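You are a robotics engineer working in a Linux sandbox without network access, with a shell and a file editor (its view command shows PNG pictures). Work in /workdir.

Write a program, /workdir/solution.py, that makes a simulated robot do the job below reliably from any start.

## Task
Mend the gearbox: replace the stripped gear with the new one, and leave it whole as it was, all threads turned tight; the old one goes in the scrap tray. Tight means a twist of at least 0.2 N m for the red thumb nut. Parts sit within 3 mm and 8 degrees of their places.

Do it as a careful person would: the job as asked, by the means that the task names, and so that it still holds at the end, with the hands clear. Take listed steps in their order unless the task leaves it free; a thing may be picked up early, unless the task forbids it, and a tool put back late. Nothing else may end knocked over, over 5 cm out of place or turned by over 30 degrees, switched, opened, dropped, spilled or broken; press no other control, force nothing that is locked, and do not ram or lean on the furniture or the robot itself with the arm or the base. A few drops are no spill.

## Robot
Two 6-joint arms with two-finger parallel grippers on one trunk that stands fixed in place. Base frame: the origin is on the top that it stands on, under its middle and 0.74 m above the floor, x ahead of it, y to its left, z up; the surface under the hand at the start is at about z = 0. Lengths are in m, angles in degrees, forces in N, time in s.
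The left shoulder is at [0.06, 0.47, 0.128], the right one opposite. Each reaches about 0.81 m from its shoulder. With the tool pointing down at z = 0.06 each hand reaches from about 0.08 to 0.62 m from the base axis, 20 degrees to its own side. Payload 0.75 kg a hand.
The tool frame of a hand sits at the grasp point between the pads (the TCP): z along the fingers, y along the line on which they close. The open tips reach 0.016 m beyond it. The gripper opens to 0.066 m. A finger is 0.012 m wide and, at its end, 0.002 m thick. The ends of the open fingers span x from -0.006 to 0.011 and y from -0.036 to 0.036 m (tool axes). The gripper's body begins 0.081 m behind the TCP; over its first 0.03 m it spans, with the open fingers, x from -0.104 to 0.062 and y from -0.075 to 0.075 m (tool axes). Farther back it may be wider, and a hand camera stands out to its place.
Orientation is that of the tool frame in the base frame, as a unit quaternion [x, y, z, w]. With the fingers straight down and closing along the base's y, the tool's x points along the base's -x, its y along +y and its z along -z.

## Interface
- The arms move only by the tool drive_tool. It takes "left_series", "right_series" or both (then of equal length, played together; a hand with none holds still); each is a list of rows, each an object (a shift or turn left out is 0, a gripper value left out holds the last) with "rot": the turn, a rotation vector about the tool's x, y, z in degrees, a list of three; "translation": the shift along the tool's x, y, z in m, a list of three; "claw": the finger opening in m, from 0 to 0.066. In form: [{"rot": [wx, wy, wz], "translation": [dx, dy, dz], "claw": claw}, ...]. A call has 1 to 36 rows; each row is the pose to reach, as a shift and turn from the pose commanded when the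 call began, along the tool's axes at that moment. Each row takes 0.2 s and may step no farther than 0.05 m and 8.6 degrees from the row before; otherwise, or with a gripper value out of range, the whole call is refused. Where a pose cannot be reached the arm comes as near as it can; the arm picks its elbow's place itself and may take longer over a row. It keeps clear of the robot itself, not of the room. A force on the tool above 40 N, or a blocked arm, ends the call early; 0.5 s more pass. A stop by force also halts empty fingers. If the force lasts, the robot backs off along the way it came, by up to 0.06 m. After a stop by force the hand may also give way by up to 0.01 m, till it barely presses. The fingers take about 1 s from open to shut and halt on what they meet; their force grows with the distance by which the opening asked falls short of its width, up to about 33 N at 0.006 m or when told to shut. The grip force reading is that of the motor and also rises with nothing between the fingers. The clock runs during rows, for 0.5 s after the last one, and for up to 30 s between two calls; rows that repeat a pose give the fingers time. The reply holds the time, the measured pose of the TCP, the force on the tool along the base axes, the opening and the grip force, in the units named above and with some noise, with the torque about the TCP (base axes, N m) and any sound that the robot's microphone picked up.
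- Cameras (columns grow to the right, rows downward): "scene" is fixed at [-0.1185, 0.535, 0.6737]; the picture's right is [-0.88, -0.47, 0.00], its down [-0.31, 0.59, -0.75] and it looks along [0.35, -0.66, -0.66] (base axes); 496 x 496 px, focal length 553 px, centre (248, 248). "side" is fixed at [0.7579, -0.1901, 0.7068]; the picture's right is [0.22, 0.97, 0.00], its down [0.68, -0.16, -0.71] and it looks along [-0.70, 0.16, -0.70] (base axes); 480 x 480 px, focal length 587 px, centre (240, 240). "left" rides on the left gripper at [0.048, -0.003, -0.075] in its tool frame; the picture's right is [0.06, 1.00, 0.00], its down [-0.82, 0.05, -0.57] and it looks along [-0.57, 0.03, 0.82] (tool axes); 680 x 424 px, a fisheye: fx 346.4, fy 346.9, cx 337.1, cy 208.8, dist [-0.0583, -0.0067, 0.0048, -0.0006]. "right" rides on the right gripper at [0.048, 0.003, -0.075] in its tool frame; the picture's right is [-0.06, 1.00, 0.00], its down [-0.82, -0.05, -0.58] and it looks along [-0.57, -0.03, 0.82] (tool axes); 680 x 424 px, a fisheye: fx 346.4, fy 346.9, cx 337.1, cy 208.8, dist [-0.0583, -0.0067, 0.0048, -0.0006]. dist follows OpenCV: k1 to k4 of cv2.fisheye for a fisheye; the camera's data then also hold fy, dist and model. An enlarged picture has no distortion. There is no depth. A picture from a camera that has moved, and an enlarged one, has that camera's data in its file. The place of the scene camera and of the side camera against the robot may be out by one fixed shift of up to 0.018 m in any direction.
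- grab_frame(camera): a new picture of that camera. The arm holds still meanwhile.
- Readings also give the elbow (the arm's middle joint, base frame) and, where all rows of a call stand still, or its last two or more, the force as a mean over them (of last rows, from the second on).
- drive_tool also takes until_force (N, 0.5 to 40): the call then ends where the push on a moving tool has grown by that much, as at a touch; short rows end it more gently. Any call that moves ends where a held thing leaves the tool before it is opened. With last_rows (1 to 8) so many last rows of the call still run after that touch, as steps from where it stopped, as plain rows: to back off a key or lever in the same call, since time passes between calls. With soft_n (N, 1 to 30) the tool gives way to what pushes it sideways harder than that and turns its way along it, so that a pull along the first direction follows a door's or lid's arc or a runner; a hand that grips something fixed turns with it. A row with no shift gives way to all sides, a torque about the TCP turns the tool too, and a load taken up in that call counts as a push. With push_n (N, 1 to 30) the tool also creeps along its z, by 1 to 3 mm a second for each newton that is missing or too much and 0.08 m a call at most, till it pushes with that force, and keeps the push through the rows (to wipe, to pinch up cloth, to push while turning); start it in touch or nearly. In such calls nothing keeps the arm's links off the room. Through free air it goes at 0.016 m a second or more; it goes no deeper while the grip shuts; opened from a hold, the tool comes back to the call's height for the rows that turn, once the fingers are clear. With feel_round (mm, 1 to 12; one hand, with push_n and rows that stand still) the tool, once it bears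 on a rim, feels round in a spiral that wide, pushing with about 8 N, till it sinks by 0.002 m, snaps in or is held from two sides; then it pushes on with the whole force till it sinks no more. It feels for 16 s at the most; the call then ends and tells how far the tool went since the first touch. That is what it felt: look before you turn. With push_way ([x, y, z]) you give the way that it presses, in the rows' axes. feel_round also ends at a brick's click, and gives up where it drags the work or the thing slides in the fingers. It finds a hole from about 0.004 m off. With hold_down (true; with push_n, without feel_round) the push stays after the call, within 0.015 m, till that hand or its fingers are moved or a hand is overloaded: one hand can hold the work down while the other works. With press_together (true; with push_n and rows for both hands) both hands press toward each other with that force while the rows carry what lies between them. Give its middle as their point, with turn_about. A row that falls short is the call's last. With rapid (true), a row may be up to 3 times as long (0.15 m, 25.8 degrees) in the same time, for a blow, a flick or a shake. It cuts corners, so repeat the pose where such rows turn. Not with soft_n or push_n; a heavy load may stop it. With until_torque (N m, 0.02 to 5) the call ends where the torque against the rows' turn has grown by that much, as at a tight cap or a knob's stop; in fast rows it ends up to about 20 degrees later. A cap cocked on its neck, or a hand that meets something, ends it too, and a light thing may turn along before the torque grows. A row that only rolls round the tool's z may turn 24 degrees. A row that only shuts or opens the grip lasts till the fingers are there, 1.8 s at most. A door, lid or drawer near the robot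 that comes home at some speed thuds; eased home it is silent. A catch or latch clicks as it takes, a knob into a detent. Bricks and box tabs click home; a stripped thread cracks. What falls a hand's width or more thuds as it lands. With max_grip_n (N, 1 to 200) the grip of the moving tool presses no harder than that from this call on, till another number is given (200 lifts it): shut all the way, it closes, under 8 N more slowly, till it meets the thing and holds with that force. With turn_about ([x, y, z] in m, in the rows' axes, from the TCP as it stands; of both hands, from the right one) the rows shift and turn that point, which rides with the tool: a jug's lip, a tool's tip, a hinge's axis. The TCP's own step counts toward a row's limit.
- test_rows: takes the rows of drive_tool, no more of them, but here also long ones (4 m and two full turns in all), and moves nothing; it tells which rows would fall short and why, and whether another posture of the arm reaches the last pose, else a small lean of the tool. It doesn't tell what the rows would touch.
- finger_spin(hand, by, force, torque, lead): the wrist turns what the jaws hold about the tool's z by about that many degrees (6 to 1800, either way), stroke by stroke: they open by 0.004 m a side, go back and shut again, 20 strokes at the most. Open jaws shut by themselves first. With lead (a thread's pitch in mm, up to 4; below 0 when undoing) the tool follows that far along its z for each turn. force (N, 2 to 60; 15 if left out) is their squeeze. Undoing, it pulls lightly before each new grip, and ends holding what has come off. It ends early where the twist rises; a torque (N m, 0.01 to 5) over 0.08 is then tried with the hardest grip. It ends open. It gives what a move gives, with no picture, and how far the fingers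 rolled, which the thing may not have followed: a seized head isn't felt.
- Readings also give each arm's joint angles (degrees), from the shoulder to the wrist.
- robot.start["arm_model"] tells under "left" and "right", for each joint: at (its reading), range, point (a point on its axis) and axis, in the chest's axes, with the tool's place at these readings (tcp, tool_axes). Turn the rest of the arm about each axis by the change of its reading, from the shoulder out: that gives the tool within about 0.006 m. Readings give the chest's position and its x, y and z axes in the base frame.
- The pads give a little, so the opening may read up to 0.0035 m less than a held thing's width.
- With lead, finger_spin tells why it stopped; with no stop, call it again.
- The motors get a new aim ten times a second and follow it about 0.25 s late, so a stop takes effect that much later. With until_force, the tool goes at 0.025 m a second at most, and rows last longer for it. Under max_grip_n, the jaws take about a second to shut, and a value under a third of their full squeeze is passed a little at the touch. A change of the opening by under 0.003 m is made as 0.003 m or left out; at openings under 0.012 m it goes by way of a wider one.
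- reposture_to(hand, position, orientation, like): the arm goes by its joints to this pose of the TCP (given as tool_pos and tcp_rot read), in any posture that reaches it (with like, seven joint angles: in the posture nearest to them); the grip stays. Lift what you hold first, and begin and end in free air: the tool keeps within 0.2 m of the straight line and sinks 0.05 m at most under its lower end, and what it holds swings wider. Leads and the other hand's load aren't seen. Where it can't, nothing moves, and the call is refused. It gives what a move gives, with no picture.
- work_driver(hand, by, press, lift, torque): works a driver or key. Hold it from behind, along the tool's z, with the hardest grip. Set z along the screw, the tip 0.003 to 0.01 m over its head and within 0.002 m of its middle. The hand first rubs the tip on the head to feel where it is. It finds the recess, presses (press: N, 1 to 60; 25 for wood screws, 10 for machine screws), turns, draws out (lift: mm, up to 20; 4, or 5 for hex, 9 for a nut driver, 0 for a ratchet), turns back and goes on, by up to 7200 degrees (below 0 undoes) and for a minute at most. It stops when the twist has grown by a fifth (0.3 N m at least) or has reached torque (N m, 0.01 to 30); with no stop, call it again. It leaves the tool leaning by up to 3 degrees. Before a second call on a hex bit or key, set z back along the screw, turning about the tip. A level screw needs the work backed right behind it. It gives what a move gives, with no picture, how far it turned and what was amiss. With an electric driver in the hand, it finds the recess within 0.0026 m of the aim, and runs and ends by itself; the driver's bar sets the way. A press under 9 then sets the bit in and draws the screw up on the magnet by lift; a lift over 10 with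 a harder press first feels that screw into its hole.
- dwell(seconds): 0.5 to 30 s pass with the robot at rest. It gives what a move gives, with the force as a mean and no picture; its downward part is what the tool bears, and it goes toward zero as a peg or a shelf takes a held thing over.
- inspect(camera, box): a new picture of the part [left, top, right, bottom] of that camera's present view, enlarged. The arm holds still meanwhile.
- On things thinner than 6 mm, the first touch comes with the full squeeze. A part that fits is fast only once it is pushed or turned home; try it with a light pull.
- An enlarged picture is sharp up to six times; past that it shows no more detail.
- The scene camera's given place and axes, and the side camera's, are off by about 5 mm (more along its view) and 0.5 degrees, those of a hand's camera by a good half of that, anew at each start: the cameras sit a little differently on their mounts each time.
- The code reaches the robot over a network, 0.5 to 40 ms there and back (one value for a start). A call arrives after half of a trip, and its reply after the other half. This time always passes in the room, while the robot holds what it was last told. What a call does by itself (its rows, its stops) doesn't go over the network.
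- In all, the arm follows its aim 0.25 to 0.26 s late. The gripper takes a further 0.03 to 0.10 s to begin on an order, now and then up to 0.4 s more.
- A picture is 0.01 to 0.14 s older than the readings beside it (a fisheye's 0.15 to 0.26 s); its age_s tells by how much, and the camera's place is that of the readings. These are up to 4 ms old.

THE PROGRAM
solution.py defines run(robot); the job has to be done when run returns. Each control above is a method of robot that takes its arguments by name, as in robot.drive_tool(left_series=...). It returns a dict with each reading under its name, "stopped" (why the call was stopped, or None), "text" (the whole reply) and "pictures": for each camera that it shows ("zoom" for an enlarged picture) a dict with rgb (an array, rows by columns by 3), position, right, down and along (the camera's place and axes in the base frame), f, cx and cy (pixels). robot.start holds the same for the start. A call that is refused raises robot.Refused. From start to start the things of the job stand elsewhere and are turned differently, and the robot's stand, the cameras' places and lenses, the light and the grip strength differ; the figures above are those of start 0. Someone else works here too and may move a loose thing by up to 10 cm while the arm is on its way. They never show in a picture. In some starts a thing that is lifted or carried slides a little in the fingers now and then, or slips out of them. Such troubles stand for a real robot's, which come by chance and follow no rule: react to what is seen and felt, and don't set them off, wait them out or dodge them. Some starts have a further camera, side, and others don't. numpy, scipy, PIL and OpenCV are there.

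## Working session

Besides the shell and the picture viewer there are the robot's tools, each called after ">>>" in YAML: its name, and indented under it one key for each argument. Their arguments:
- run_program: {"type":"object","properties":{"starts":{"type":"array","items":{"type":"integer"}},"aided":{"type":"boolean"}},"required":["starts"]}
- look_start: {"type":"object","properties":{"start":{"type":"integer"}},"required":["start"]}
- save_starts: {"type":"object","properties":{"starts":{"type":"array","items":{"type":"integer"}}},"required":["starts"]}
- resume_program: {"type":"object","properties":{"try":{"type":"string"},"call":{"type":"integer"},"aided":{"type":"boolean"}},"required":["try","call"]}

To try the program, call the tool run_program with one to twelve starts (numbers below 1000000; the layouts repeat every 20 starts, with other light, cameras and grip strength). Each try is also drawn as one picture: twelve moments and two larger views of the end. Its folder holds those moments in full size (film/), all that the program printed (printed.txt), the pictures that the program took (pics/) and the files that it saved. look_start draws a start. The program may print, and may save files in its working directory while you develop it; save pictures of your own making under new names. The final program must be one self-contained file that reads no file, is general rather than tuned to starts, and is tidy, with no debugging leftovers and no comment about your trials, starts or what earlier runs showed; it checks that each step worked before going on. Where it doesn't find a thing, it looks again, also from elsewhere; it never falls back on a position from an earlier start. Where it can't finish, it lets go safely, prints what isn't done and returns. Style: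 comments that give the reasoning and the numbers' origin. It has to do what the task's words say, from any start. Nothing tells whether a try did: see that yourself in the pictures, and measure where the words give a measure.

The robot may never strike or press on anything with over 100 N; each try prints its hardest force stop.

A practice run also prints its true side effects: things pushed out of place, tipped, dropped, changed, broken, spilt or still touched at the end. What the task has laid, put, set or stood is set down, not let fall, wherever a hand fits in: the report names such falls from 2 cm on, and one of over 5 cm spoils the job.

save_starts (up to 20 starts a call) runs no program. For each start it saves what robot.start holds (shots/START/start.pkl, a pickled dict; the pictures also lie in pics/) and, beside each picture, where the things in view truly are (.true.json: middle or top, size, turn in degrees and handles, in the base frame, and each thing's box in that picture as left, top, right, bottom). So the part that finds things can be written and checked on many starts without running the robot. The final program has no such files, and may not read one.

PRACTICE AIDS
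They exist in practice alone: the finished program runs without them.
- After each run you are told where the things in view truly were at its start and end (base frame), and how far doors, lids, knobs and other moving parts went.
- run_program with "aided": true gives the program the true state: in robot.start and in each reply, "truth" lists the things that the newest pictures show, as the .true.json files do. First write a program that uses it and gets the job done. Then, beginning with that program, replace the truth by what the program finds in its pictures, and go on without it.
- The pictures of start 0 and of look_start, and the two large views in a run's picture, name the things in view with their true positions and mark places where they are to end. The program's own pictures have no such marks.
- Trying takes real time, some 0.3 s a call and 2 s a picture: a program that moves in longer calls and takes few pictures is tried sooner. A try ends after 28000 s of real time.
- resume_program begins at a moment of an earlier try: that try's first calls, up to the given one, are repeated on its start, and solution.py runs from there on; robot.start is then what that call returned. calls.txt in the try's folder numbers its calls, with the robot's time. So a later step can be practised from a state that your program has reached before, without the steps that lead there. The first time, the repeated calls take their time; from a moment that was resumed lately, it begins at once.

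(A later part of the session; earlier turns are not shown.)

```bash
    camera down is better than one that tips it up. The bridge's holes let it
    rock by 4 degrees, which bounds the cant.
    """
    leans = np.arange(-50, 51, 5 if model is BRIDGE else 2.5)
    if model is BRIDGE:
        ways = lattice((-90, 90), leans, span(0.06, 0.02), (-3, -1.5, 0, 1.5, 3))
    else:
        ways = lattice([0], leans, [0], [0])
    costs = np.abs(ways) @ (0, 0.1, 40, 0.7) + 0.7 * (ways[:, 1] < 0)
    return (grip_pose(model, *ways[k] * (DEG, DEG, 1, DEG)) for k in np.argsort(costs, kind="stable"))


def hand_points(opening):
    """Points on the hand in the tool's frame, and how many slacks of room each needs."""
    fingers = np.vstack([on_finger(FINGER_SKIN, side, opening) for side in (-1, 1)])
    return np.vstack([fingers, BODY_POINTS]), np.r_[np.ones(len(fingers)), np.full(len(BODY_POINTS), 3)]


class Planner(Sight):
    """Chooses arms, grips, places and ways that are within reach and touch nothing."""

    def load(self, arm):
        return next((part for part in self.parts if part.hand is arm), None)

    def is_clear(self, points, room, bodies):
        """Whether points keep their room from everything. Solids count from the bench up, so the way straight up is clear too."""
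        if (points[:, 2] < self.ground.heights[self.ground.cells(points)] + np.maximum(room - 0.004, 0)).any():
            return False
        for pose, solids in bodies:
            tops = np.array(solids)[:, 6:] + pose[2, 3]
            low = points[:, 2] < tops.max() + room
            near = plan_distances(solids, carry(inverse(pose), points[low])) < room[low]
            if (near & (points[low, 2] < tops + np.maximum(room[low] - 0.003, 0.0003))).any():
                return False
        return True

    def best_site(self, arm, part, grip, sites, costs, slack):
        """The cheapest of the part's possible poses that this arm, holding it so, can come down on. Gives (cost, site)."""
        tools = sites @ grip
        q = arm.joints_for(tools)
        usable = np.flatnonzero(arm.chain.allows(q))
        above = tools[usable]
        above[:, 2, 3] += np.maximum(HEADROOM - sites[usable, 2, 3], 0)
        usable = usable[arm.chain.allows(arm.joints_for(above))]
        # Little roll keeps moves short, and a well bent arm holds its line best.
        costs = (costs + 0.15 * np.abs(q[:, 5]) + 1.5 * np.maximum(90 * DEG - q[:, 2], 0))[usable]
        points, shares = hand_points(part.model.across + SPARE_OPENING)
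        bodies = self.bodies(part) if len(usable) else []
        for k in np.argsort(costs)[:100]:
            if self.is_clear(carry(tools[usable[k]], points), slack * shares, bodies):
                return costs[k], sites[usable[k]]
        return None

    def sites_at(self, part, pose):
        """A part's poses at one place: a wheel may lie any way round."""
        sites = pose[None] if part.model is BRIDGE else pose @ TURNS
        return sites, np.zeros(len(sites))

    def seat_sites(self, part):
        return self.sites_at(part, self.gearbox() @ part.seat)

    def tray_sites(self, part):
        """The tray's floor, its middle first; the wheel stays 6 mm from the walls."""
        spots = lattice(span(0.026, 0.013), span(0.016, 0.016), [TRAY.floor])
        sites = np.concatenate([flat(*carry(self.tray.pose, spot)[:2], TRAY.floor) @ TURNS for spot in spots])
        return sites, np.repeat(100 * norm(spots[:, :2]), len(TURNS))

    def parking_sites(self, part):
        """Bare mat near the part's seat, with room for the fingers all round."""
        bare = ndimage.binary_closing(self.ground.ever_bare, np.ones((3, 3))) & ~self.ground.covered(self.bodies(part), 0.008)
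        rooms = [ndimage.distance_transform_edt(mask) * Ground.CELL for mask in (bare, bare & self.ground.now_bare)]
        spots = lattice(np.arange(0.06, 0.5, 0.02), span(0.42, 0.02), [0])
        turns = TURNS[::2] if part.model is BRIDGE else TURNS[::4]
        sites = np.repeat(turns[None], len(spots), 0)
        sites[..., :3, 3] = spots[:, None]
        sites = sites.reshape(-1, 4, 4)
        _, _, dx, dy, radius, _, _ = part.model.plan[0]
        spine = self.ground.cells(sites[:, None, :3, 3] + sites[:, None, :3, 1] * span(dy, 0.022)[:, None])
        room, fresh = (r[spine].min(1) - radius - dx for r in rooms)
        costs = 10 * norm(sites[:, :2, 3] - (self.gearbox() @ part.seat)[:2, 3]) + 100 * np.maximum(0.03 - room, 0) + 2 * (fresh < 0.008)
        costs += sum(5 * (norm(sites[:, :2, 3] - spot) < 0.06) for spot in self.bad_spots)
        if part.model is BRIDGE:
            costs += 0.3 * np.abs(np.arctan2(sites[:, 1, 0], sites[:, 0, 0]))
        return sites[room > 0.012], costs[room > 0.012]

    def choose_grip(self, part, goals):
        """An arm and its pose on the part, such that it can also put the part on one of the goals."""
        pose = self.pose_of(part)
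        starts = self.sites_at(part, flat(*pose[:3, 3], yaw_of(pose)))
        for slack in SLACKS:
            for grip in grips(part.model):
                plans = []
                for arm in self.arms:
                    take = self.best_site(arm, part, grip, *starts, slack)
                    put = take and self.best_site(arm, part, grip, *goals, slack)
                    if put:
                        plans.append((take[0] + put[0], arm, take[1] @ grip))
                if plans:
                    return min(plans, key=lambda plan: plan[0])[1:]
        return None

    def choose_site(self, part, goals):
        """Where the part goes, as it now lies in the fingers."""
        for slack in SLACKS:
            found = self.best_site(part.hand, part, inverse(part.in_hand), *goals, slack)
            if found:
                return found[1]
        return None

    def choose_strokes(self, nut):
        """An arm, a grip and the longest run of turns, up to half a turn, through which it can follow the nut."""
        pose = flat(*self.pose_of(nut)[:2, 3], BRIDGE_TOP + 0.0015)
        points, shares = hand_points(NUT.across + SPARE_OPENING)
        bodies, best = self.bodies(nut), None
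        for lean, arm in ((lean, arm) for lean in np.radians(np.arange(-40, 41, 2.5)) for arm in self.arms):
            tools = pose @ TURNS @ grip_pose(NUT, 0, lean)
            q = arm.joints_for(tools)
            good = arm.chain.allows(q)
            for k in np.flatnonzero(good):
                good[k] = self.is_clear(carry(tools[k], points), 0.003 * shares, bodies)
            for first in np.flatnonzero(good):
                run = (first + np.arange(25)) % len(TURNS)
                whole = good[run] & np.r_[True, np.abs(np.diff(q[run, 5])) < np.pi]  # the roll cannot pass its own end
                run = run[np.cumprod(whole) > 0]
                cost = 24 / len(run) + 4 * abs(lean) + (lean != 0) + 0.5 * (lean < 0) \
                    + 0.15 * abs(q[run, 5].mean()) + 1.5 * max(90 * DEG - q[first, 2], 0)
                if len(run) > 4 and (best is None or cost < best[0]):
                    best = cost, arm, tools[run]
        if best is None:
            raise Trouble(f"no arm can turn the {nut.name}")
        return best[1:]

    def vantage(self, arm, point, distance, yaw):
        """A pose near that yaw whose camera has the point in the free upper part of its picture."""
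        sight = arm.lens()[:3, :3] @ (0, -np.sin(20 * DEG), np.cos(20 * DEG))
        ways = lattice(np.radians(np.arange(-180, 180, 15)), np.radians(np.arange(-30, 41, 5)))
        points, shares = hand_points(0.066)
        for way in sorted(ways, key=lambda way: abs(wrapped(way[0] - yaw)) + 2 * abs(way[1] - 5 * DEG)):
            turn = hand_turn(*way)
            tool = frame(turn, point - turn @ (distance * sight + arm.lens()[:3, 3]))
            if arm.chain.allows(arm.joints_for(tool)) and self.is_clear(carry(tool, points), 0.008 * shares, self.bodies()):
                return tool
        return None

    def way_to(self, arm, goal, opening, headroom=HEADROOM):
        """Joint angles for going straight up, across and straight down, over a hump if something is in the way."""
        points, shares = hand_points(opening)
        load = self.load(arm)
        if load:
            points = np.vstack([points, carry(load.in_hand, skin(load.model.solids))])
            shares = np.pad(shares, (0, len(points) - len(shares)), constant_values=2)
        lowest = lambda tool: carry(tool, points)[:, 2].min()
        upright = lambda tool: [raised(tool, h) for h in np.linspace(0, max(headroom - lowest(tool), 0), 2 + int(max(headroom - lowest(tool), 0) / 0.02))]
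        up, down = upright(arm.tool), upright(goal)[::-1]
        ends = arm.joints_for([up[-1], down[0]])
        steps = 2 + int(np.abs((ends[1] - ends[0]) / np.radians([4, 4, 5, 7, 7, 7])).max())
        share = np.linspace(0, 1, steps)
        level = [arm.tool_at(q) for q in np.linspace(*ends, steps)]
        line = np.interp(share, (0, 1), (lowest(up[-1]), lowest(down[0])))
        bodies = self.bodies() if self.found else []
        for slack, hump in ((slack, hump) for slack in (0.004, 0.001) for hump in (0, 0.05, 0.1, 0.15, 0.2)):
            heights = line + hump * np.minimum(4 * np.minimum(share, 1 - share), 1)
            across = [raised(tool, height - lowest(tool)) for tool, height in zip(level, heights)]
            if all(arm.chain.reaches(arm.joints_for(tool)) and self.is_clear(carry(tool, points), slack * shares, bodies) for tool in across[1:-1]):
                return [arm.joints_for(part) for part in (up, across, down)]
        raise Trouble("no free way for the " + arm.side + " hand")
E
cat > src/80_job.py <<'E'


# ---------------------------------------------------------------- the job

class Mender(Planner):
    """The steps of the job. Each checks its result and raises Trouble where it failed."""

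    def __init__(self, robot):
        super().__init__(robot)
        self.resting, self.bad_spots, self.tight = set(), [], set()

    # ------------------------------------------------------------ moving and looking

    def travel(self, arm, goal, opening=None, headroom=HEADROOM):
        """Takes a hand to a pose, after the other has made room."""
        for other in self.arms:
            if other is not arm:
                self.rest(other)
        self.resting.discard(arm)
        self.cross(arm, goal, opening, headroom)

    def cross(self, arm, goal, opening, headroom):
        up, across, down = self.way_to(arm, goal, max(arm.width, opening or 0), headroom)
        if norm(up[-1] - up[0]) > DEG:
            arm.follow(up[1:], touching=True, rest=0)
            self.check(arm)
        if not arm.aim_known:
            arm.restate_aim()
        arm.follow(np.vstack([across[1:], down[1:]]), **({} if opening is None or abs(opening - arm.width) < 0.002 else {"claw": opening}))
        self.check(arm)
        if norm(gap(goal, arm.tool)[:3]) > 0.015:
            arm.aim_known = False
            raise Trouble(f"the {arm.side} hand fell short of its place")

    def rest(self, arm):
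        """Parks a hand straight ahead of its shoulder, out of the other's reach."""
        if arm not in self.resting:
            self.cross(arm, frame(hand_turn(0), arm.chain.shoulder + (0.2, -0.03 * arm.sign, 0.13)), None, HEADROOM if self.found else 0.22)
            self.resting.add(arm)

    def check(self, arm):
        """Raises Trouble if the hand has lost its load or its last move was cut short."""
        load = self.load(arm)
        if load and arm.width < load.model.across - 0.006:
            load.near, load.hand, load.pose = arm.tool[:2, 3], None, None
            raise Trouble(f"the {load.name} slipped out of the fingers")
        if arm.stopped:
            raise Trouble(f"the {arm.side} hand was {arm.stopped}")

    def look(self, arm):
        """Takes a picture and updates the load's pose in the fingers, the calibration and the map from it."""
        view, load = arm.picture(), self.load(arm)
        self.check(arm)
        if load:
            view.load_seen = self.sight_load(view, load) or self.sight_load(view, load, 0.008)
            for solid in load.model.solids:
                view.hide(carry(self.pose_of(load), skin([solid])), 3 if view.load_seen else 20)
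        view.gearbox_seen = self.sight_gearbox(view)
        self.ground.take_in(view)
        return view

    def overlook(self, arm):
        """Pictures from high up that together cover this arm's half of the bench."""
        for lean in (-18, 3, 24):
            turn = hand_turn(0, lean * DEG)
            wrist = np.array([0.2, 0.21 * arm.sign, 0.49])
            yield lambda: None, frame(turn, wrist + arm.chain.hand * turn[:, 2])

    # ------------------------------------------------------------ the first look round

    def survey(self):
        """Finds the gearbox, calibrates both arms on it, maps the bench and finds the tray and the new gear."""
        views = []
        for arm in self.arms:
            for _, pose in self.overlook(arm):
                self.cross(arm, pose, 0.066, 0.22)
                views.append(arm.picture())
        for view in views:
            self.sight_fingers(view)
        for view in views:
            self.place_camera(view)
            self.discover_gearbox(view)
        if not self.found:
            raise Trouble("the gearbox was not found")
        self.map_bench(views)
        for arm in self.arms:
            for distance, yaw in ((0.25, 0), (0.19, 60), (0.19, -60)):
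                pose = self.vantage(arm, carry(self.gearbox(), (0, 0.03 * arm.sign, 0.03)), distance, yaw * DEG)
                if pose is not None:
                    self.travel(arm, pose)
                    views.append(arm.picture())
                    self.sight_fingers(views[-1])
                    self.sight_gearbox(views[-1]) or self.discover_gearbox(views[-1])
        self.map_bench(views)

    def map_bench(self, views):
        self.ground.forget()
        for view in views:
            self.place_camera(view)
            self.ground.take_in(view)
        for part in (self.tray, self.new):
            finds = [find for view in views for find in self.suspects(view, part)]
            part.pose = max(finds, key=lambda find: find[0])[1] if finds else None
        self.ground.raise_unknown([(pose, TRAY.plan if solids is TRAY.solids else solids) for pose, solids in self.bodies()])

    def search(self, part):
        """Looks for a part that is not where it was thought to be: near there first, then over the whole bench."""
        point = np.r_[part.near, 0]
        arms = sorted(self.arms, key=lambda arm: norm(arm.chain.shoulder - point))
        poses = [(arm, self.vantage(arm, point, 0.3, yaw * DEG)) for arm in arms for yaw in (0, 90, -90)]
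        for arm, pose in poses + [(arm, pose) for arm in arms for _, pose in self.overlook(arm)]:
            if pose is not None:
                self.travel(arm, pose, None if self.load(arm) else 0.066)
                finds = [find for find in self.suspects(self.look(arm), part) if find[0] > 0.6]
                if finds:
                    part.pose = finds[0][1]
                    return
        raise Trouble(f"the {part.name} was not found")

    def mislay(self, part):
        part.near, part.seated, part.pose = self.pose_of(part)[:2, 3], False, None
        raise Trouble(f"the {part.name} is not where it was")

    # ------------------------------------------------------------ taking and putting

    def take(self, part, goals):
        """Picks a part up, with a grip that suits where it is to go."""
        if not part.seated and part.pose is None:
            self.search(part)
        plan = self.choose_grip(part, goals(part)) or self.choose_grip(part, self.parking_sites(part))
        if plan is None:
            raise Trouble(f"no hand can take the {part.name}")
        (arm, tool), model, planned = plan, part.model, self.pose_of(part)
        opening = model.across + SPARE_OPENING
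        self.travel(arm, raised(tool, max(model.height + 0.02, (model.pin_top + 0.01 - planned[2, 3]) * part.seated)), opening)
        view = self.look(arm)
        pose = self.sight_part(view, part, 0.002 if part.seated else 0.010, 0.008 * (part.seated and model is NUT))
        if pose is None:
            self.mislay(part)
        if not part.seated:
            part.pose = pose
        twist = yaw_of(pose) - yaw_of(planned) if model is BRIDGE else 0
        tool = flat(*pose[:3, 3], twist) @ flat(*-planned[:3, 3]) @ tool
        arm.line(raised(tool, model.height - model.tip_height + 0.004), 0.01)
        arm.settle(raised(tool, model.height - model.tip_height + 0.004), 0.0012)
        arm.line(tool, 0.005, touching=True)
        if not arm.settle(tool, 0.0008, 2) and norm(gap(tool, arm.tool)[:3]) > 0.003:
            raise Trouble(f"the fingers do not get down round the {part.name}")
        arm.grip(0)
        if abs(arm.width - model.across) > 0.003:
            arm.grip(opening)
            raise Trouble(f"the fingers missed the {part.name}")
        was_seated, part.in_hand = part.seated, inverse(arm.tool) @ pose
        part.hand, part.seated = arm, False
        if was_seated:
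            self.draw_off(part)

    def draw_off(self, part):
        """Lifts a part off its shaft or studs, after a light pull has shown that it is free."""
        arm, start = part.hand, part.hand.tool
        arm.line(raised(start, 0.009), 0.002, touching=True)
        self.check(arm)
        if arm.tool[2, 3] - start[2, 3] < 0.004:
            arm.line(start, 0.003, touching=True)
            self.let_go(part, True)
            raise Trouble(f"the {part.name} is still fast")
        arm.line(raised(start, part.model.pin_top + 0.008 - part.seat[2, 3]), 0.004, touching=True, rest=0)
        self.check(arm)

    def let_go(self, part, seated):
        """Eases the push, so that the hand does not spring, opens the fingers and lifts them clear."""
        arm = part.hand
        pose = self.pose_of(part)
        arm.follow([arm.q], touching=True, rest=0)
        arm.grip(part.model.across + SPARE_OPENING)
        part.hand, part.seated, part.pose = None, seated, flat(*pose[:3, 3], yaw_of(pose))
        arm.line(raised(arm.tool, max(part.model.height + 0.02, (part.model.pin_top + 0.01 - pose[2, 3]) * seated)), 0.008, touching=True)

    def set_down(self, part, goals):
        """Stands the held part on the mat or in the tray."""
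        arm = part.hand
        site = self.choose_site(part, goals(part))
        if site is None:
            raise Trouble(f"no place for the {part.name}")
        over = lambda height: raised(site, height) @ inverse(part.in_hand)
        self.travel(arm, over(0.05))
        view = self.look(arm)
        if goals == self.tray_sites:
            pose = self.sight_part(view, self.tray, 0.012)
            if pose is None:
                self.mislay(self.tray)
            site[:2, 3] += pose[:2, 3] - self.tray.pose[:2, 3]
            self.tray.pose = flat(*pose[:2, 3], 0, yaw_of(pose))
        # The aim runs 4 mm past the surface: the soft arm then presses with a few newtons.
        arm.line(over(0.012), 0.01, touching=True, rest=0)
        arm.line(over(-0.004), 0.003, touching=True)
        self.check(arm)
        if self.pose_of(part)[2, 3] - site[2, 3] > 0.004:
            self.bad_spots.append(site[:2, 3])
            raise Trouble(f"something is under the {part.name}")
        self.let_go(part, False)
        part.pose[2, 3] = site[2, 3]
        pose = self.sight_part(self.look(arm), part)
        if pose is None:
            self.mislay(part)
        part.pose = pose

    def put_on(self, part):
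        """Threads the held part onto its shaft or studs and leads it down to its seat."""
        arm, model = part.hand, part.model
        site = self.choose_site(part, self.seat_sites(part))
        if site is None:
            self.set_down(part, self.parking_sites)
            raise Trouble(f"the {part.name} needs another grip")
        local = inverse(self.gearbox()) @ site
        over = lambda height: self.gearbox() @ raised(local, height - local[2, 3]) @ inverse(part.in_hand)
        height = lambda: self.pose_of(part)[2, 3]
        self.travel(arm, over(model.pin_top + 0.012))
        for attempt in range(5):
            view = self.look(arm)
            if not (view.load_seen and view.gearbox_seen):
                print("not seen", view.load_seen, view.gearbox_seen)
            arm.line(over(model.pin_top + 0.003), 0.005)
            arm.settle(over(model.pin_top + 0.003), 0.0007)
            # The chamfers lead the part in from about 2.5 mm off. If it stands on the pin's end, it stays high.
            arm.line(over(model.pin_top - 0.009), 0.002, touching=True)
            self.check(arm)
            if height() < model.pin_top - 0.004:
                break
            arm.line(over(model.pin_top + 0.008), 0.004)
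        else:
            self.set_down(part, self.parking_sites)
            raise Trouble(f"the {part.name} does not go on")
        # A nut comes to rest on the thread's start, 6 mm over its seat.
        bottom = local[2, 3] + 0.006 * (model is NUT)
        for past in (0.003, 0.010, 0.020):
            arm.line(over(bottom - past), 0.004, touching=True)
            self.check(arm)
            if height() < bottom + 0.0015:
                break
        self.let_go(part, True)
        pose = self.sight_part(self.look(arm), part, 0.002, 0.008)
        if pose is None or abs(pose[2, 3] - bottom) > 0.0025:
            print("seat?", part.name, pose)

    def bring(self, part, goals):
        """Takes a part and puts it on one of the goals, starting again from wherever a mishap leaves it."""
        for attempt in range(8):
            try:
                if goals == self.tray_sites and self.tray.pose is None:
                    self.search(self.tray)
                if not part.hand:
                    self.take(part, goals)
                return self.put_on(part) if goals == self.seat_sites else self.set_down(part, goals)
            except Trouble as trouble:
                print(f"Again: {trouble}.")
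        raise Trouble(f"the {part.name} could not be put in its place")

    # ------------------------------------------------------------ the thumb nuts

    def straddle(self, nut):
        """Brings the open fingers round a nut. Gives the arm and its poses through a stroke, counterclockwise."""
        arm, tools = self.choose_strokes(nut)
        planned, middle = self.gearbox(), len(tools) // 2
        self.travel(arm, raised(tools[middle], 0.03), NUT.across + SPARE_OPENING)
        self.look(arm)
        tools = self.gearbox() @ inverse(planned) @ tools
        arm.line(raised(tools[middle], 0.02), 0.01)
        arm.settle(raised(tools[middle], 0.02), 0.0012)
        arm.line(tools[middle], 0.005)
        arm.settle(tools[middle])
        self.check(arm)
        return arm, tools

    def swing(self, arm, tools, **options):
        """Turns the hand about the stud. An upright hand only rolls, which may go three times as fast."""
        upright = tilt_of(tools[0] @ frame(hand_turn(0))) < 1.5 * DEG
        arm.follow(arm.joints_for(tools[-1:] if upright else tools), touching=True, rest=0, **options)

    def undo(self, nut, turns):
        arm, tools = self.straddle(nut)
        opening, stroke = NUT.across + SPARE_OPENING, (len(tools) - 1) / len(TURNS)
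        self.swing(arm, tools[len(tools) // 2::-1])
        for _ in range(int(np.ceil(turns / stroke))):
            self.swing(arm, tools[1:], claw=0)
            self.check(arm)
            self.swing(arm, tools[-2::-1], claw=opening)
            self.check(arm)
        self.loosen_case()
        arm.line(raised(arm.tool, 0.03), 0.008, touching=True)

    def loosen_case(self):
        self.belief.loosen("case", [0.0005, 0.0005, 0.2 * DEG])

    def tighten(self, nut):
        arm, tools = self.straddle(nut)
        opening, stroke = NUT.across + SPARE_OPENING, (len(tools) - 1) / len(TURNS)
        twist = lambda: -arm.torque @ arm.tool[:3, 2]
        nearest = lambda: norm(tools[:, :3, 1] - arm.tool[:3, 1]).argmin()
        self.swing(arm, tools[len(tools) // 2:])
        for _ in range(int(10 / stroke)):
            self.swing(arm, tools[-2::-1], claw=0, until_torque=0.15)
            print("   stroke", round(twist(), 2), arm.width, nearest(), bool(arm.stopped))
            k = nearest()
            while (arm.stopped or twist() > 0.15) and twist() < 0.4 and k > 0:
                k -= 1
                self.swing(arm, tools[k:k + 1])
                print("     step", round(twist(), 2), arm.width, k)
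            if twist() >= 0.4:
                self.tight.add(nut)
                break
            self.swing(arm, tools[min(k + 1, len(tools) - 1):], claw=opening)
            self.check(arm)
        arm.follow([arm.q], touching=True, rest=0)
        arm.grip(opening)
        self.loosen_case()
        arm.line(raised(arm.tool, 0.03), 0.008, touching=True)
        pose = self.sight_part(self.look(arm), nut, 0.002, 0.008)
        print("nut at", pose is not None and pose[2, 3])

    def mend(self):
        self.survey()
        self.stage("survey")  # DEV
        for nut in self.nuts:
            self.undo(nut, 6.5)
            self.bring(nut, self.parking_sites)
            self.stage(nut.name[:3] + "off")  # DEV
        for part in (self.bridge, self.output, self.middle):
            self.bring(part, self.parking_sites)
            self.stage(part.name[:3] + "off")  # DEV
        self.bring(self.old, self.tray_sites)
        self.stage("scrap")  # DEV
        for part in (self.new, self.middle, self.output, self.bridge):
            self.bring(part, self.seat_sites)
            self.stage(part.name[:3] + "on")  # DEV
        for nut in self.nuts:
            self.bring(nut, self.seat_sites)
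            self.tighten(nut)
            self.stage(nut.name[:3] + "on")  # DEV
        for arm in self.arms:
            self.rest(arm)
E
python - <<'E'
s=open('src/50_arm.py').read()
s=s.replace('''    def allows(self, q):
        bent = q[..., 2] - self.crook > 25 * DEG  # a nearly straight arm cannot correct its reach
        return np.all((q >= self.low) & (q <= self.high), -1) & bent & (np.abs(q[..., 3]) < 80 * DEG)
''','''    def allows(self, q, leeway=0.0):
        bent = q[..., 2] - self.crook > 25 * DEG - 10 * leeway  # a nearly straight arm cannot correct its reach
        return np.all((q >= self.low - leeway) & (q <= self.high + leeway), -1) & bent & (np.abs(q[..., 3]) < 80 * DEG)
''')
open('src/50_arm.py','w').write(s)
s=open('src/70_plan.py').read()
s=s.replace("arm.chain.reaches(arm.joints_for(tool))","arm.chain.allows(arm.joints_for(tool), 1.5 * DEG)")
open('src/70_plan.py','w').write(s)
s=open('src/60_sight.py').read()
s=s.replace("        self.seated, self.hand, self.in_hand, self.pose = seat is not None, None, None, None\n","        self.seated, self.hand, self.in_hand, self.pose = seat is not None, None, None, None\n        self.near = None  # where it was last known to be\n")
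open('src/60_sight.py','w').write(s)
E
cat > e11.py <<'E'
def run(robot):
    robot=Counted(robot); M=Mender(robot)
    views=[]
    pic=Arm.picture
    def picture(a):
        v=pic(a); views.append(v); return v
    Arm.picture=picture
    try:
        M.survey()
        print(M.belief.of('fixture'),[(M.belief.of((a.side,'joints'))/DEG).round(1).tolist() for a in M.arms],[None if p.pose is None else (p.pose[:2,3].round(3),round(yaw_of(p.pose)/DEG)) for p in (M.new,M.tray)])
        checkpoint(robot,'survey',M)
    finally:
        for i,v in enumerate(views): cv2.imwrite('v%02d.jpg'%i,draw(v))
        print([[round(f.share,2) for f in v.fits][-3:] for v in views].__repr__().replace('np.float64',''))
        pickle.dump([(v.arm.side,v.q,v.width) for v in views],open('views.pkl','wb'))
        g=M.ground; cv2.imwrite('map.png',np.dstack([g.heights*900,g.ever_bare*150,g.now_bare*60])[::-1,::-1].astype('uint8'))
E
./build.sh e11.py
```

```text
cat: e11.py: No such file or directory
```

>>> run_program:
  starts: [0,1,8,10,12,15]

```text
start 0: the program crashed; ended at 0 s after 0 calls; force stops 0; side effects: none; picture: runs/024_start0/film.png
truly, at the start (base frame, m): new gear middle [0.281, -0.282, 0.011], turned -120.0 degrees; middle gear middle [0.25, -0.052, 0.042], turned -90.0 degrees; output gear middle [0.25, -0.088, 0.053], turned -90.0 degrees; bearing bridge middle [0.25, -0.05, 0.07], turned -90.0 degrees; red thumb nut middle [0.25, 0.034, 0.081], turned -90.0 degrees; red thumb nut middle [0.25, -0.134, 0.081], turned -90.0 degrees; stripped gear middle [0.25, -0.016, 0.031], turned -90.0 degrees; scrap tray top [0.233, 0.209, 0.004], turned -72.0 degrees; leaflet middle [0.47, -0.124, 0.133], turned -86.0 degrees; scrap tray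 middle [0.233, 0.209, 0.015], turned -72.0 degrees; gearbox case middle [0.281, -0.05, 0.05], turned -90.0 degrees
truly, at the end (base frame, m): new gear middle [0.281, -0.282, 0.011], turned -120.0 degrees; middle gear middle [0.25, -0.052, 0.042], turned -90.0 degrees; output gear middle [0.25, -0.088, 0.053], turned -90.0 degrees; bearing bridge middle [0.25, -0.05, 0.07], turned -90.0 degrees; red thumb nut middle [0.25, 0.034, 0.081], turned -90.0 degrees; red thumb nut middle [0.25, -0.134, 0.081], turned -90.0 degrees; stripped gear middle [0.25, -0.016, 0.031], turned -90.0 degrees; scrap tray top [0.233, 0.209, 0.004], turned -72.0 degrees; leaflet middle [0.47, -0.124, 0.133], turned -86.0 degrees; scrap tray middle [0.233, 0.209, 0.015], turned -72.0 degrees; gearbox case middle [0.281, -0.05, 0.05], turned -90.0 degrees
Traceback (most recent call last):
KeyError: 'run'

start 1: the program crashed; ended at 0 s after 0 calls; force stops 0; side effects: none; picture: runs/024_start1/film.png
truly, at the start (base frame, m): new gear middle [0.083, -0.117, 0.011], turned 14.0 degrees; middle gear middle [0.15, 0.048, 0.042], turned -90.0 degrees; output gear middle [0.15, 0.012, 0.053], turned -90.0 degrees; bearing bridge middle [0.15, 0.05, 0.07], turned -90.0 degrees; red thumb nut middle [0.15, 0.134, 0.081], turned -90.0 degrees; red thumb nut middle [0.15, -0.034, 0.081], turned -90.0 degrees; stripped gear middle [0.15, 0.084, 0.031], turned -90.0 degrees; scrap tray top [0.093, 0.277, 0.004], turned -73.0 degrees; parts bin middle [0.4, -0.5, 0.043], turned -88.0 degrees; hex bolt middle [0.388, -0.466, 0.009], turned -90.0 degrees; hex bolt middle [0.41, -0.466, 0.009], turned -86.0 degrees; hex bolt middle [0.369, -0.53, 0.009], turned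 -87.0 degrees; hex bolt middle [0.476, -0.464, 0.009], turned -89.0 degrees; limit switch middle [0.325, 0.56, 0.013], turned -93.0 degrees; limit switch middle [0.384, 0.56, 0.013], turned -94.0 degrees; scrap tray middle [0.093, 0.277, 0.015], turned -73.0 degrees
truly, at the end (base frame, m): new gear middle [0.083, -0.117, 0.011], turned 14.0 degrees; middle gear middle [0.15, 0.048, 0.042], turned -90.0 degrees; output gear middle [0.15, 0.012, 0.053], turned -90.0 degrees; bearing bridge middle [0.15, 0.05, 0.07], turned -90.0 degrees; red thumb nut middle [0.15, 0.134, 0.081], turned -90.0 degrees; red thumb nut middle [0.15, -0.034, 0.081], turned -90.0 degrees; stripped gear middle [0.15, 0.084, 0.031], turned -90.0 degrees; scrap tray top [0.093, 0.277, 0.004], turned -73.0 degrees; parts bin middle [0.4, -0.5, 0.043], turned -88.0 degrees; hex bolt middle [0.388, -0.466, 0.009], turned -90.0 degrees; hex bolt middle [0.41, -0.466, 0.009], turned -86.0 degrees; hex bolt middle [0.369, -0.53, 0.009], turned -87.0 degrees; hex bolt middle [0.476, -0.464, 0.009], turned -89.0 degrees; limit switch middle [0.325, 0.56, 0.013], turned -93.0 degrees; limit switch middle [0.384, 0.56, 0.013], turned -94.0 degrees; scrap tray middle [0.093, 0.277, 0.015], turned -73.0 degrees
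Traceback (most recent call last):
KeyError: 'run'

start 8: the program crashed; ended at 0 s after 0 calls; force stops 0; side effects: none; picture: runs/024_start8/film.png
truly, at the start (base frame, m): new gear middle [0.032, -0.095, 0.011], turned -27.0 degrees; middle gear middle [0.15, -0.052, 0.042], turned -90.0 degrees; output gear middle [0.15, -0.088, 0.053], turned -90.0 degrees; bearing bridge middle [0.15, -0.05, 0.07], turned -90.0 degrees; red thumb nut middle [0.15, 0.034, 0.081], turned -90.0 degrees; red thumb nut middle [0.15, -0.134, 0.081], turned -90.0 degrees; stripped gear middle [0.15, -0.016, 0.031], turned -90.0 degrees; scrap tray top [0.159, 0.248, 0.004], turned -125.0 degrees; leaflet middle [0.377, -0.105, 0.133], turned -90.0 degrees; scrap tray middle [0.159, 0.248, 0.015], turned -125.0 degrees; gearbox case middle [0.181, -0.05, 0.05], turned -90.0 degrees; parts bin middle [0.4, 0.5, 0.043], turned -92.0 degrees; limit switch middle [0.328, 0.545, 0.013], turned -90.0 degrees
truly, at the end (base frame, m): new gear middle [0.032, -0.095, 0.011], turned -27.0 degrees; middle gear middle [0.15, -0.052, 0.042], turned -90.0 degrees; output gear middle [0.15, -0.088, 0.053], turned -90.0 degrees; bearing bridge middle [0.15, -0.05, 0.07], turned -90.0 degrees; red thumb nut middle [0.15, 0.034, 0.081], turned -90.0 degrees; red thumb nut middle [0.15, -0.134, 0.081], turned -90.0 degrees; stripped gear middle [0.15, -0.016, 0.031], turned -90.0 degrees; scrap tray top [0.159, 0.248, 0.004], turned -125.0 degrees; leaflet middle [0.377, -0.105, 0.133], turned -90.0 degrees; scrap tray middle [0.159, 0.248, 0.015], turned -125.0 degrees; gearbox case middle [0.181, -0.05, 0.05], turned -90.0 degrees; parts bin middle [0.4, 0.5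, 0.043], turned -92.0 degrees; limit switch middle [0.328, 0.545, 0.013], turned -90.0 degrees
Traceback (most recent call last):
KeyError: 'run'

start 10: the program crashed; ended at 0 s after 0 calls; force stops 0; side effects: none; picture: runs/024_start10/film.png
truly, at the start (base frame, m): new gear middle [0.391, -0.213, 0.011], turned 148.0 degrees; middle gear middle [0.35, -0.052, 0.042], turned -90.0 degrees; output gear middle [0.35, -0.088, 0.053], turned -90.0 degrees; bearing bridge middle [0.35, -0.05, 0.07], turned -90.0 degrees; red thumb nut middle [0.35, 0.034, 0.081], turned -90.0 degrees; red thumb nut middle [0.35, -0.134, 0.081], turned -90.0 degrees; stripped gear middle [0.35, -0.016, 0.031], turned -90.0 degrees; scrap tray top [0.306, 0.227, 0.004], turned -72.0 degrees; scrap tray middle [0.306, 0.227, 0.015], turned -72.0 degrees; gearbox case middle [0.381, -0.05, 0.05], turned -90.0 degrees; leaflet middle [0.605, -0.066, 0.133], turned -90.0 degrees
truly, at the end (base frame, m): new gear middle [0.391, -0.213, 0.011], turned 148.0 degrees; middle gear middle [0.35, -0.052, 0.042], turned -90.0 degrees; output gear middle [0.35, -0.088, 0.053], turned -90.0 degrees; bearing bridge middle [0.35, -0.05, 0.07], turned -90.0 degrees; red thumb nut middle [0.35, 0.034, 0.081], turned -90.0 degrees; red thumb nut middle [0.35, -0.134, 0.081], turned -90.0 degrees; stripped gear middle [0.35, -0.016, 0.031], turned -90.0 degrees; scrap tray top [0.306, 0.227, 0.004], turned -72.0 degrees; scrap tray middle [0.306, 0.227, 0.015], turned -72.0 degrees; gearbox case middle [0.381, -0.05, 0.05], turned -90.0 degrees; leaflet middle [0.605, -0.066, 0.133], turned -90.0 degrees
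Traceback (most recent call last):
KeyError: 'run'

start 12: the program crashed; ended at 0 s after 0 calls; force stops 0; side effects: none; picture: runs/024_start12/film.png
truly, at the start (base frame, m): new gear middle [0.12, -0.255, 0.011], turned 164.0 degrees; middle gear middle [0.1, -0.102, 0.042], turned -90.0 degrees; output gear middle [0.1, -0.138, 0.053], turned -90.0 degrees; bearing bridge middle [0.1, -0.1, 0.07], turned -90.0 degrees; red thumb nut middle [0.1, -0.016, 0.081], turned -90.0 degrees; red thumb nut middle [0.1, -0.184, 0.081], turned -90.0 degrees; stripped gear middle [0.1, -0.066, 0.031], turned -90.0 degrees; scrap tray top [0.182, 0.135, 0.004], turned -96.0 degrees; parts bin middle [0.35, 0.45, 0.043], turned -92.0 degrees; limit switch middle [0.422, 0.405, 0.013], turned -89.0 degrees; limit switch middle [0.334, 0.409, 0.013], turned -94.0 degrees; limit switch middle [0.278, 0.495, 0.013], turned -90.0 degrees; limit switch middle [0.275, 0.41, 0.013], turned -93.0 degrees; leaflet middle [0.36, -0.117, 0.133], turned -91.0 degrees; hex bolt middle [0.337, -0.616, 0.009], turned -90.0 degrees; hex bolt middle [0.36, -0.616, 0.009], turned -86.0 degrees
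truly, at the end (base frame, m): new gear middle [0.12, -0.255, 0.011], turned 164.0 degrees; middle gear middle [0.1, -0.102, 0.042], turned -90.0 degrees; output gear middle [0.1, -0.138, 0.053], turned -90.0 degrees; bearing bridge middle [0.1, -0.1, 0.07], turned -90.0 degrees; red thumb nut middle [0.1, -0.016, 0.081], turned -90.0 degrees; red thumb nut middle [0.1, -0.184, 0.081], turned -90.0 degrees; stripped gear middle [0.1, -0.066, 0.031], turned -90.0 degrees; scrap tray top [0.182, 0.135, 0.004], turned -96.0 degrees; parts bin middle [0.35, 0.45, 0.043], turned -92.0 degrees; limit switch middle [0.422, 0.405, 0.013], turned -89.0 degrees; limit switch middle [0.334, 0.409, 0.013], turned -94.0 degrees; limit switch middle [0.278, 0.495, 0.013], turned -90.0 degrees; limit switch middle [0.275, 0.41, 0.013], turned -93.0 degrees; leaflet middle [0.36, -0.117, 0.133], turned -91.0 degrees; hex bolt middle [0.337, -0.616, 0.009], turned -90.0 degrees; hex bolt middle [0.36, -0.616, 0.009], turned -86.0 degrees
Traceback (most recent call last):
KeyError: 'run'

start 15: the program crashed; ended at 0 s after 0 calls; force stops 0; side effects: none; picture: runs/024_start15/film.png
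truly, at the start (base frame, m): new gear middle [0.326, -0.243, 0.011], turned 85.0 degrees; middle gear middle [0.3, 0.048, 0.042], turned -90.0 degrees; output gear middle [0.3, 0.012, 0.053], turned -90.0 degrees; bearing bridge middle [0.3, 0.05, 0.07], turned -90.0 degrees; red thumb nut middle [0.3, 0.134, 0.081], turned -90.0 degrees; red thumb nut middle [0.3, -0.034, 0.081], turned -90.0 degrees; stripped gear middle [0.3, 0.084, 0.031], turned -90.0 degrees; scrap tray top [0.218, 0.332, 0.004], turned -59.0 degrees; leaflet middle [0.531, 0.028, 0.133], turned -91.0 degrees; gearbox case middle [0.331, 0.05, 0.05], turned -90.0 degrees; scrap tray middle [0.218, 0.332, 0.015], turned -59.0 degrees
truly, at the end (base frame, m): new gear middle [0.326, -0.243, 0.011], turned 85.0 degrees; middle gear middle [0.3, 0.048, 0.042], turned -90.0 degrees; output gear middle [0.3, 0.012, 0.053], turned -90.0 degrees; bearing bridge middle [0.3, 0.05, 0.07], turned -90.0 degrees; red thumb nut middle [0.3, 0.134, 0.081], turned -90.0 degrees; red thumb nut middle [0.3, -0.034, 0.081], turned -90.0 degrees; stripped gear middle [0.3, 0.084, 0.031], turned -90.0 degrees; scrap tray top [0.218, 0.332, 0.004], turned -59.0 degrees; leaflet middle [0.531, 0.028, 0.133], turned -91.0 degrees; gearbox case middle [0.331, 0.05, 0.05], turned -90.0 degrees; scrap tray middle [0.218, 0.332, 0.015], turned -59.0 degrees
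Traceback (most recent call last):
KeyError: 'run'
```

```bash
cd /workdir; ls; ls dev dev/src; wc -l dev/src/*.py; cat dev/build.sh; cat dev/hx.py; cat dev/e11.py
```

```text
dev
pics
runs
shots
solution.py
start0
dev:
an1.py
an2.py
an3.py
ba0.py
ba1.py
base0.py
build.sh
dbg.py
e1.py
e10.py
e11.py
e2.py
e3.py
e4.py
e5.py
e6.py
e7.py
e8.py
e9.py
fing.py
fing2.py
fing3.py
geo.py
hv.py
hx.py
kin.py
last.sh
mont.py
old
plot.py
src
t1.py
t2.py
xlib.py

dev/src:
10_geometry.py
20_view.py
30_models.py
50_arm.py
60_sight.py
70_plan.py
80_job.py
  117 dev/src/10_geometry.py
  219 dev/src/20_view.py
  199 dev/src/30_models.py
  219 dev/src/50_arm.py
  248 dev/src/60_sight.py
  193 dev/src/70_plan.py
  341 dev/src/80_job.py
 1536 total
#!/bin/bash
# build.sh [experiment.py [checkpoint.pkl]]: sources + experiment -> solution.py
cd /workdir; cat dev/src/*.py > solution.py
if [ -n "$1" ]; then cat dev/hx.py >> solution.py
 if [ -n "$2" ]; then python3 -c "import base64,zlib,sys;print('BLOB=%r'%base64.b64encode(zlib.compress(open('$2','rb').read())).decode())" >> solution.py; else echo "BLOB=None" >> solution.py; fi
 cat $1 >> solution.py; fi
python3 -m py_compile solution.py && rm -rf __pycache__


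# ---- dev helpers (never in the final program)
import pickle, base64, time, zlib
np.set_printoptions(precision=3,suppress=True,linewidth=200)
class Counted:
    def __init__(s,robot,n=0): s.__dict__.update(r=robot,n=n,start=robot.start,Refused=robot.Refused,truth=robot.start.get('truth',[]),clock=0)
    def __getattr__(s,name):
        f=getattr(s.r,name)
        def g(**k):
            out=f(**k); s.n+=1
            if out.get('truth') and out.get('pictures'): s.truth=out['truth']
            s.clock=out.get('clock',s.clock)
            return out
        return g
class _P(pickle.Pickler):
    def persistent_id(s,o):
        if isinstance(o,Counted): return 'robot'
        if isinstance(o,type) and o.__name__ in globals() and globals()[o.__name__] is o and o.__module__==Counted.__module__: return 'c:'+o.__name__
        for n in ('GEAR','NUT','BRIDGE','TRAY','is_pale','is_black','is_brown','is_red','is_blue'):
            if o is globals()[n]: return 'c:'+n
        if isinstance(o,View): return 'n:'
        if isinstance(o,dict) and 'pictures' in o and 'text' in o: return 'reply'
def checkpoint(robot,name,state):
    with open('ck_%s.pkl'%name,'wb') as f: _P(f).dump((robot.n,state))
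    print('CK',name,'call',robot.n,'t',robot.clock)
def restore(robot,blob):
    import io
    c=Counted(robot)
    class U(pickle.Unpickler):
        def persistent_load(s,p): return c if p=='robot' else robot.start if p=='reply' else None if p=='n:' else globals()[p[2:]]
    n,state=U(io.BytesIO(zlib.decompress(base64.b64decode(blob)))).load()
    c.n=n
    return c,state
def tr(robot,*names):
    return [(t['name'][:6],t['centre'],t['yaw'],t['tilt']) for t in robot.truth if any(n in t['name'] for n in names) and 'centre' in t]

def fresh(robot,n):
    c=Counted(robot,n); c.start={**pickle.loads(zlib.decompress(base64.b64decode(BLOB))),**c.dwell(seconds=.5)}; return c
def draw(view,scale=1.5):
    im=(255*(np.clip(view.rgb[:,:,::-1],0,255)/255)**.7).astype('uint8'); im[view.free==0]//=2
    im=cv2.resize(im,None,fx=scale,fy=scale,interpolation=cv2.INTER_CUBIC)
    for f in view.fits:
        if not hasattr(f,'debug'): continue
        for a,v,s,m in zip(*f.debug):
            if s: cv2.circle(im,tuple(((a+.5)*scale*16-8).astype(int)),16,(0,255,0) if v and abs(m)<1.0 else (0,160,255) if v else (0,0,255),-1,cv2.LINE_AA,4)
    return im
def mm(v): return (np.asarray(v)*1e3).round(1)
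def run(robot):
    robot=Counted(robot); M=Mender(robot)
    views=[]
    pic=Arm.picture
    def picture(a):
        v=pic(a); views.append(v); return v
    Arm.picture=picture
    try:
        M.survey()
        print(M.belief.of('fixture'),[(M.belief.of((a.side,'joints'))/DEG).round(1).tolist() for a in M.arms],[None if p.pose is None else (p.pose[:2,3].round(3),round(yaw_of(p.pose)/DEG)) for p in (M.new,M.tray)])
        checkpoint(robot,'survey',M)
    finally:
        for i,v in enumerate(views): cv2.imwrite('v%02d.jpg'%i,draw(v))
        print([[round(f.share,2) for f in v.fits][-3:] for v in views].__repr__().replace('np.float64',''))
        pickle.dump([(v.arm.side,v.q,v.width) for v in views],open('views.pkl','wb'))
        g=M.ground; cv2.imwrite('map.png',np.dstack([g.heights*900,g.ever_bare*150,g.now_bare*60])[::-1,::-1].astype('uint8'))
```

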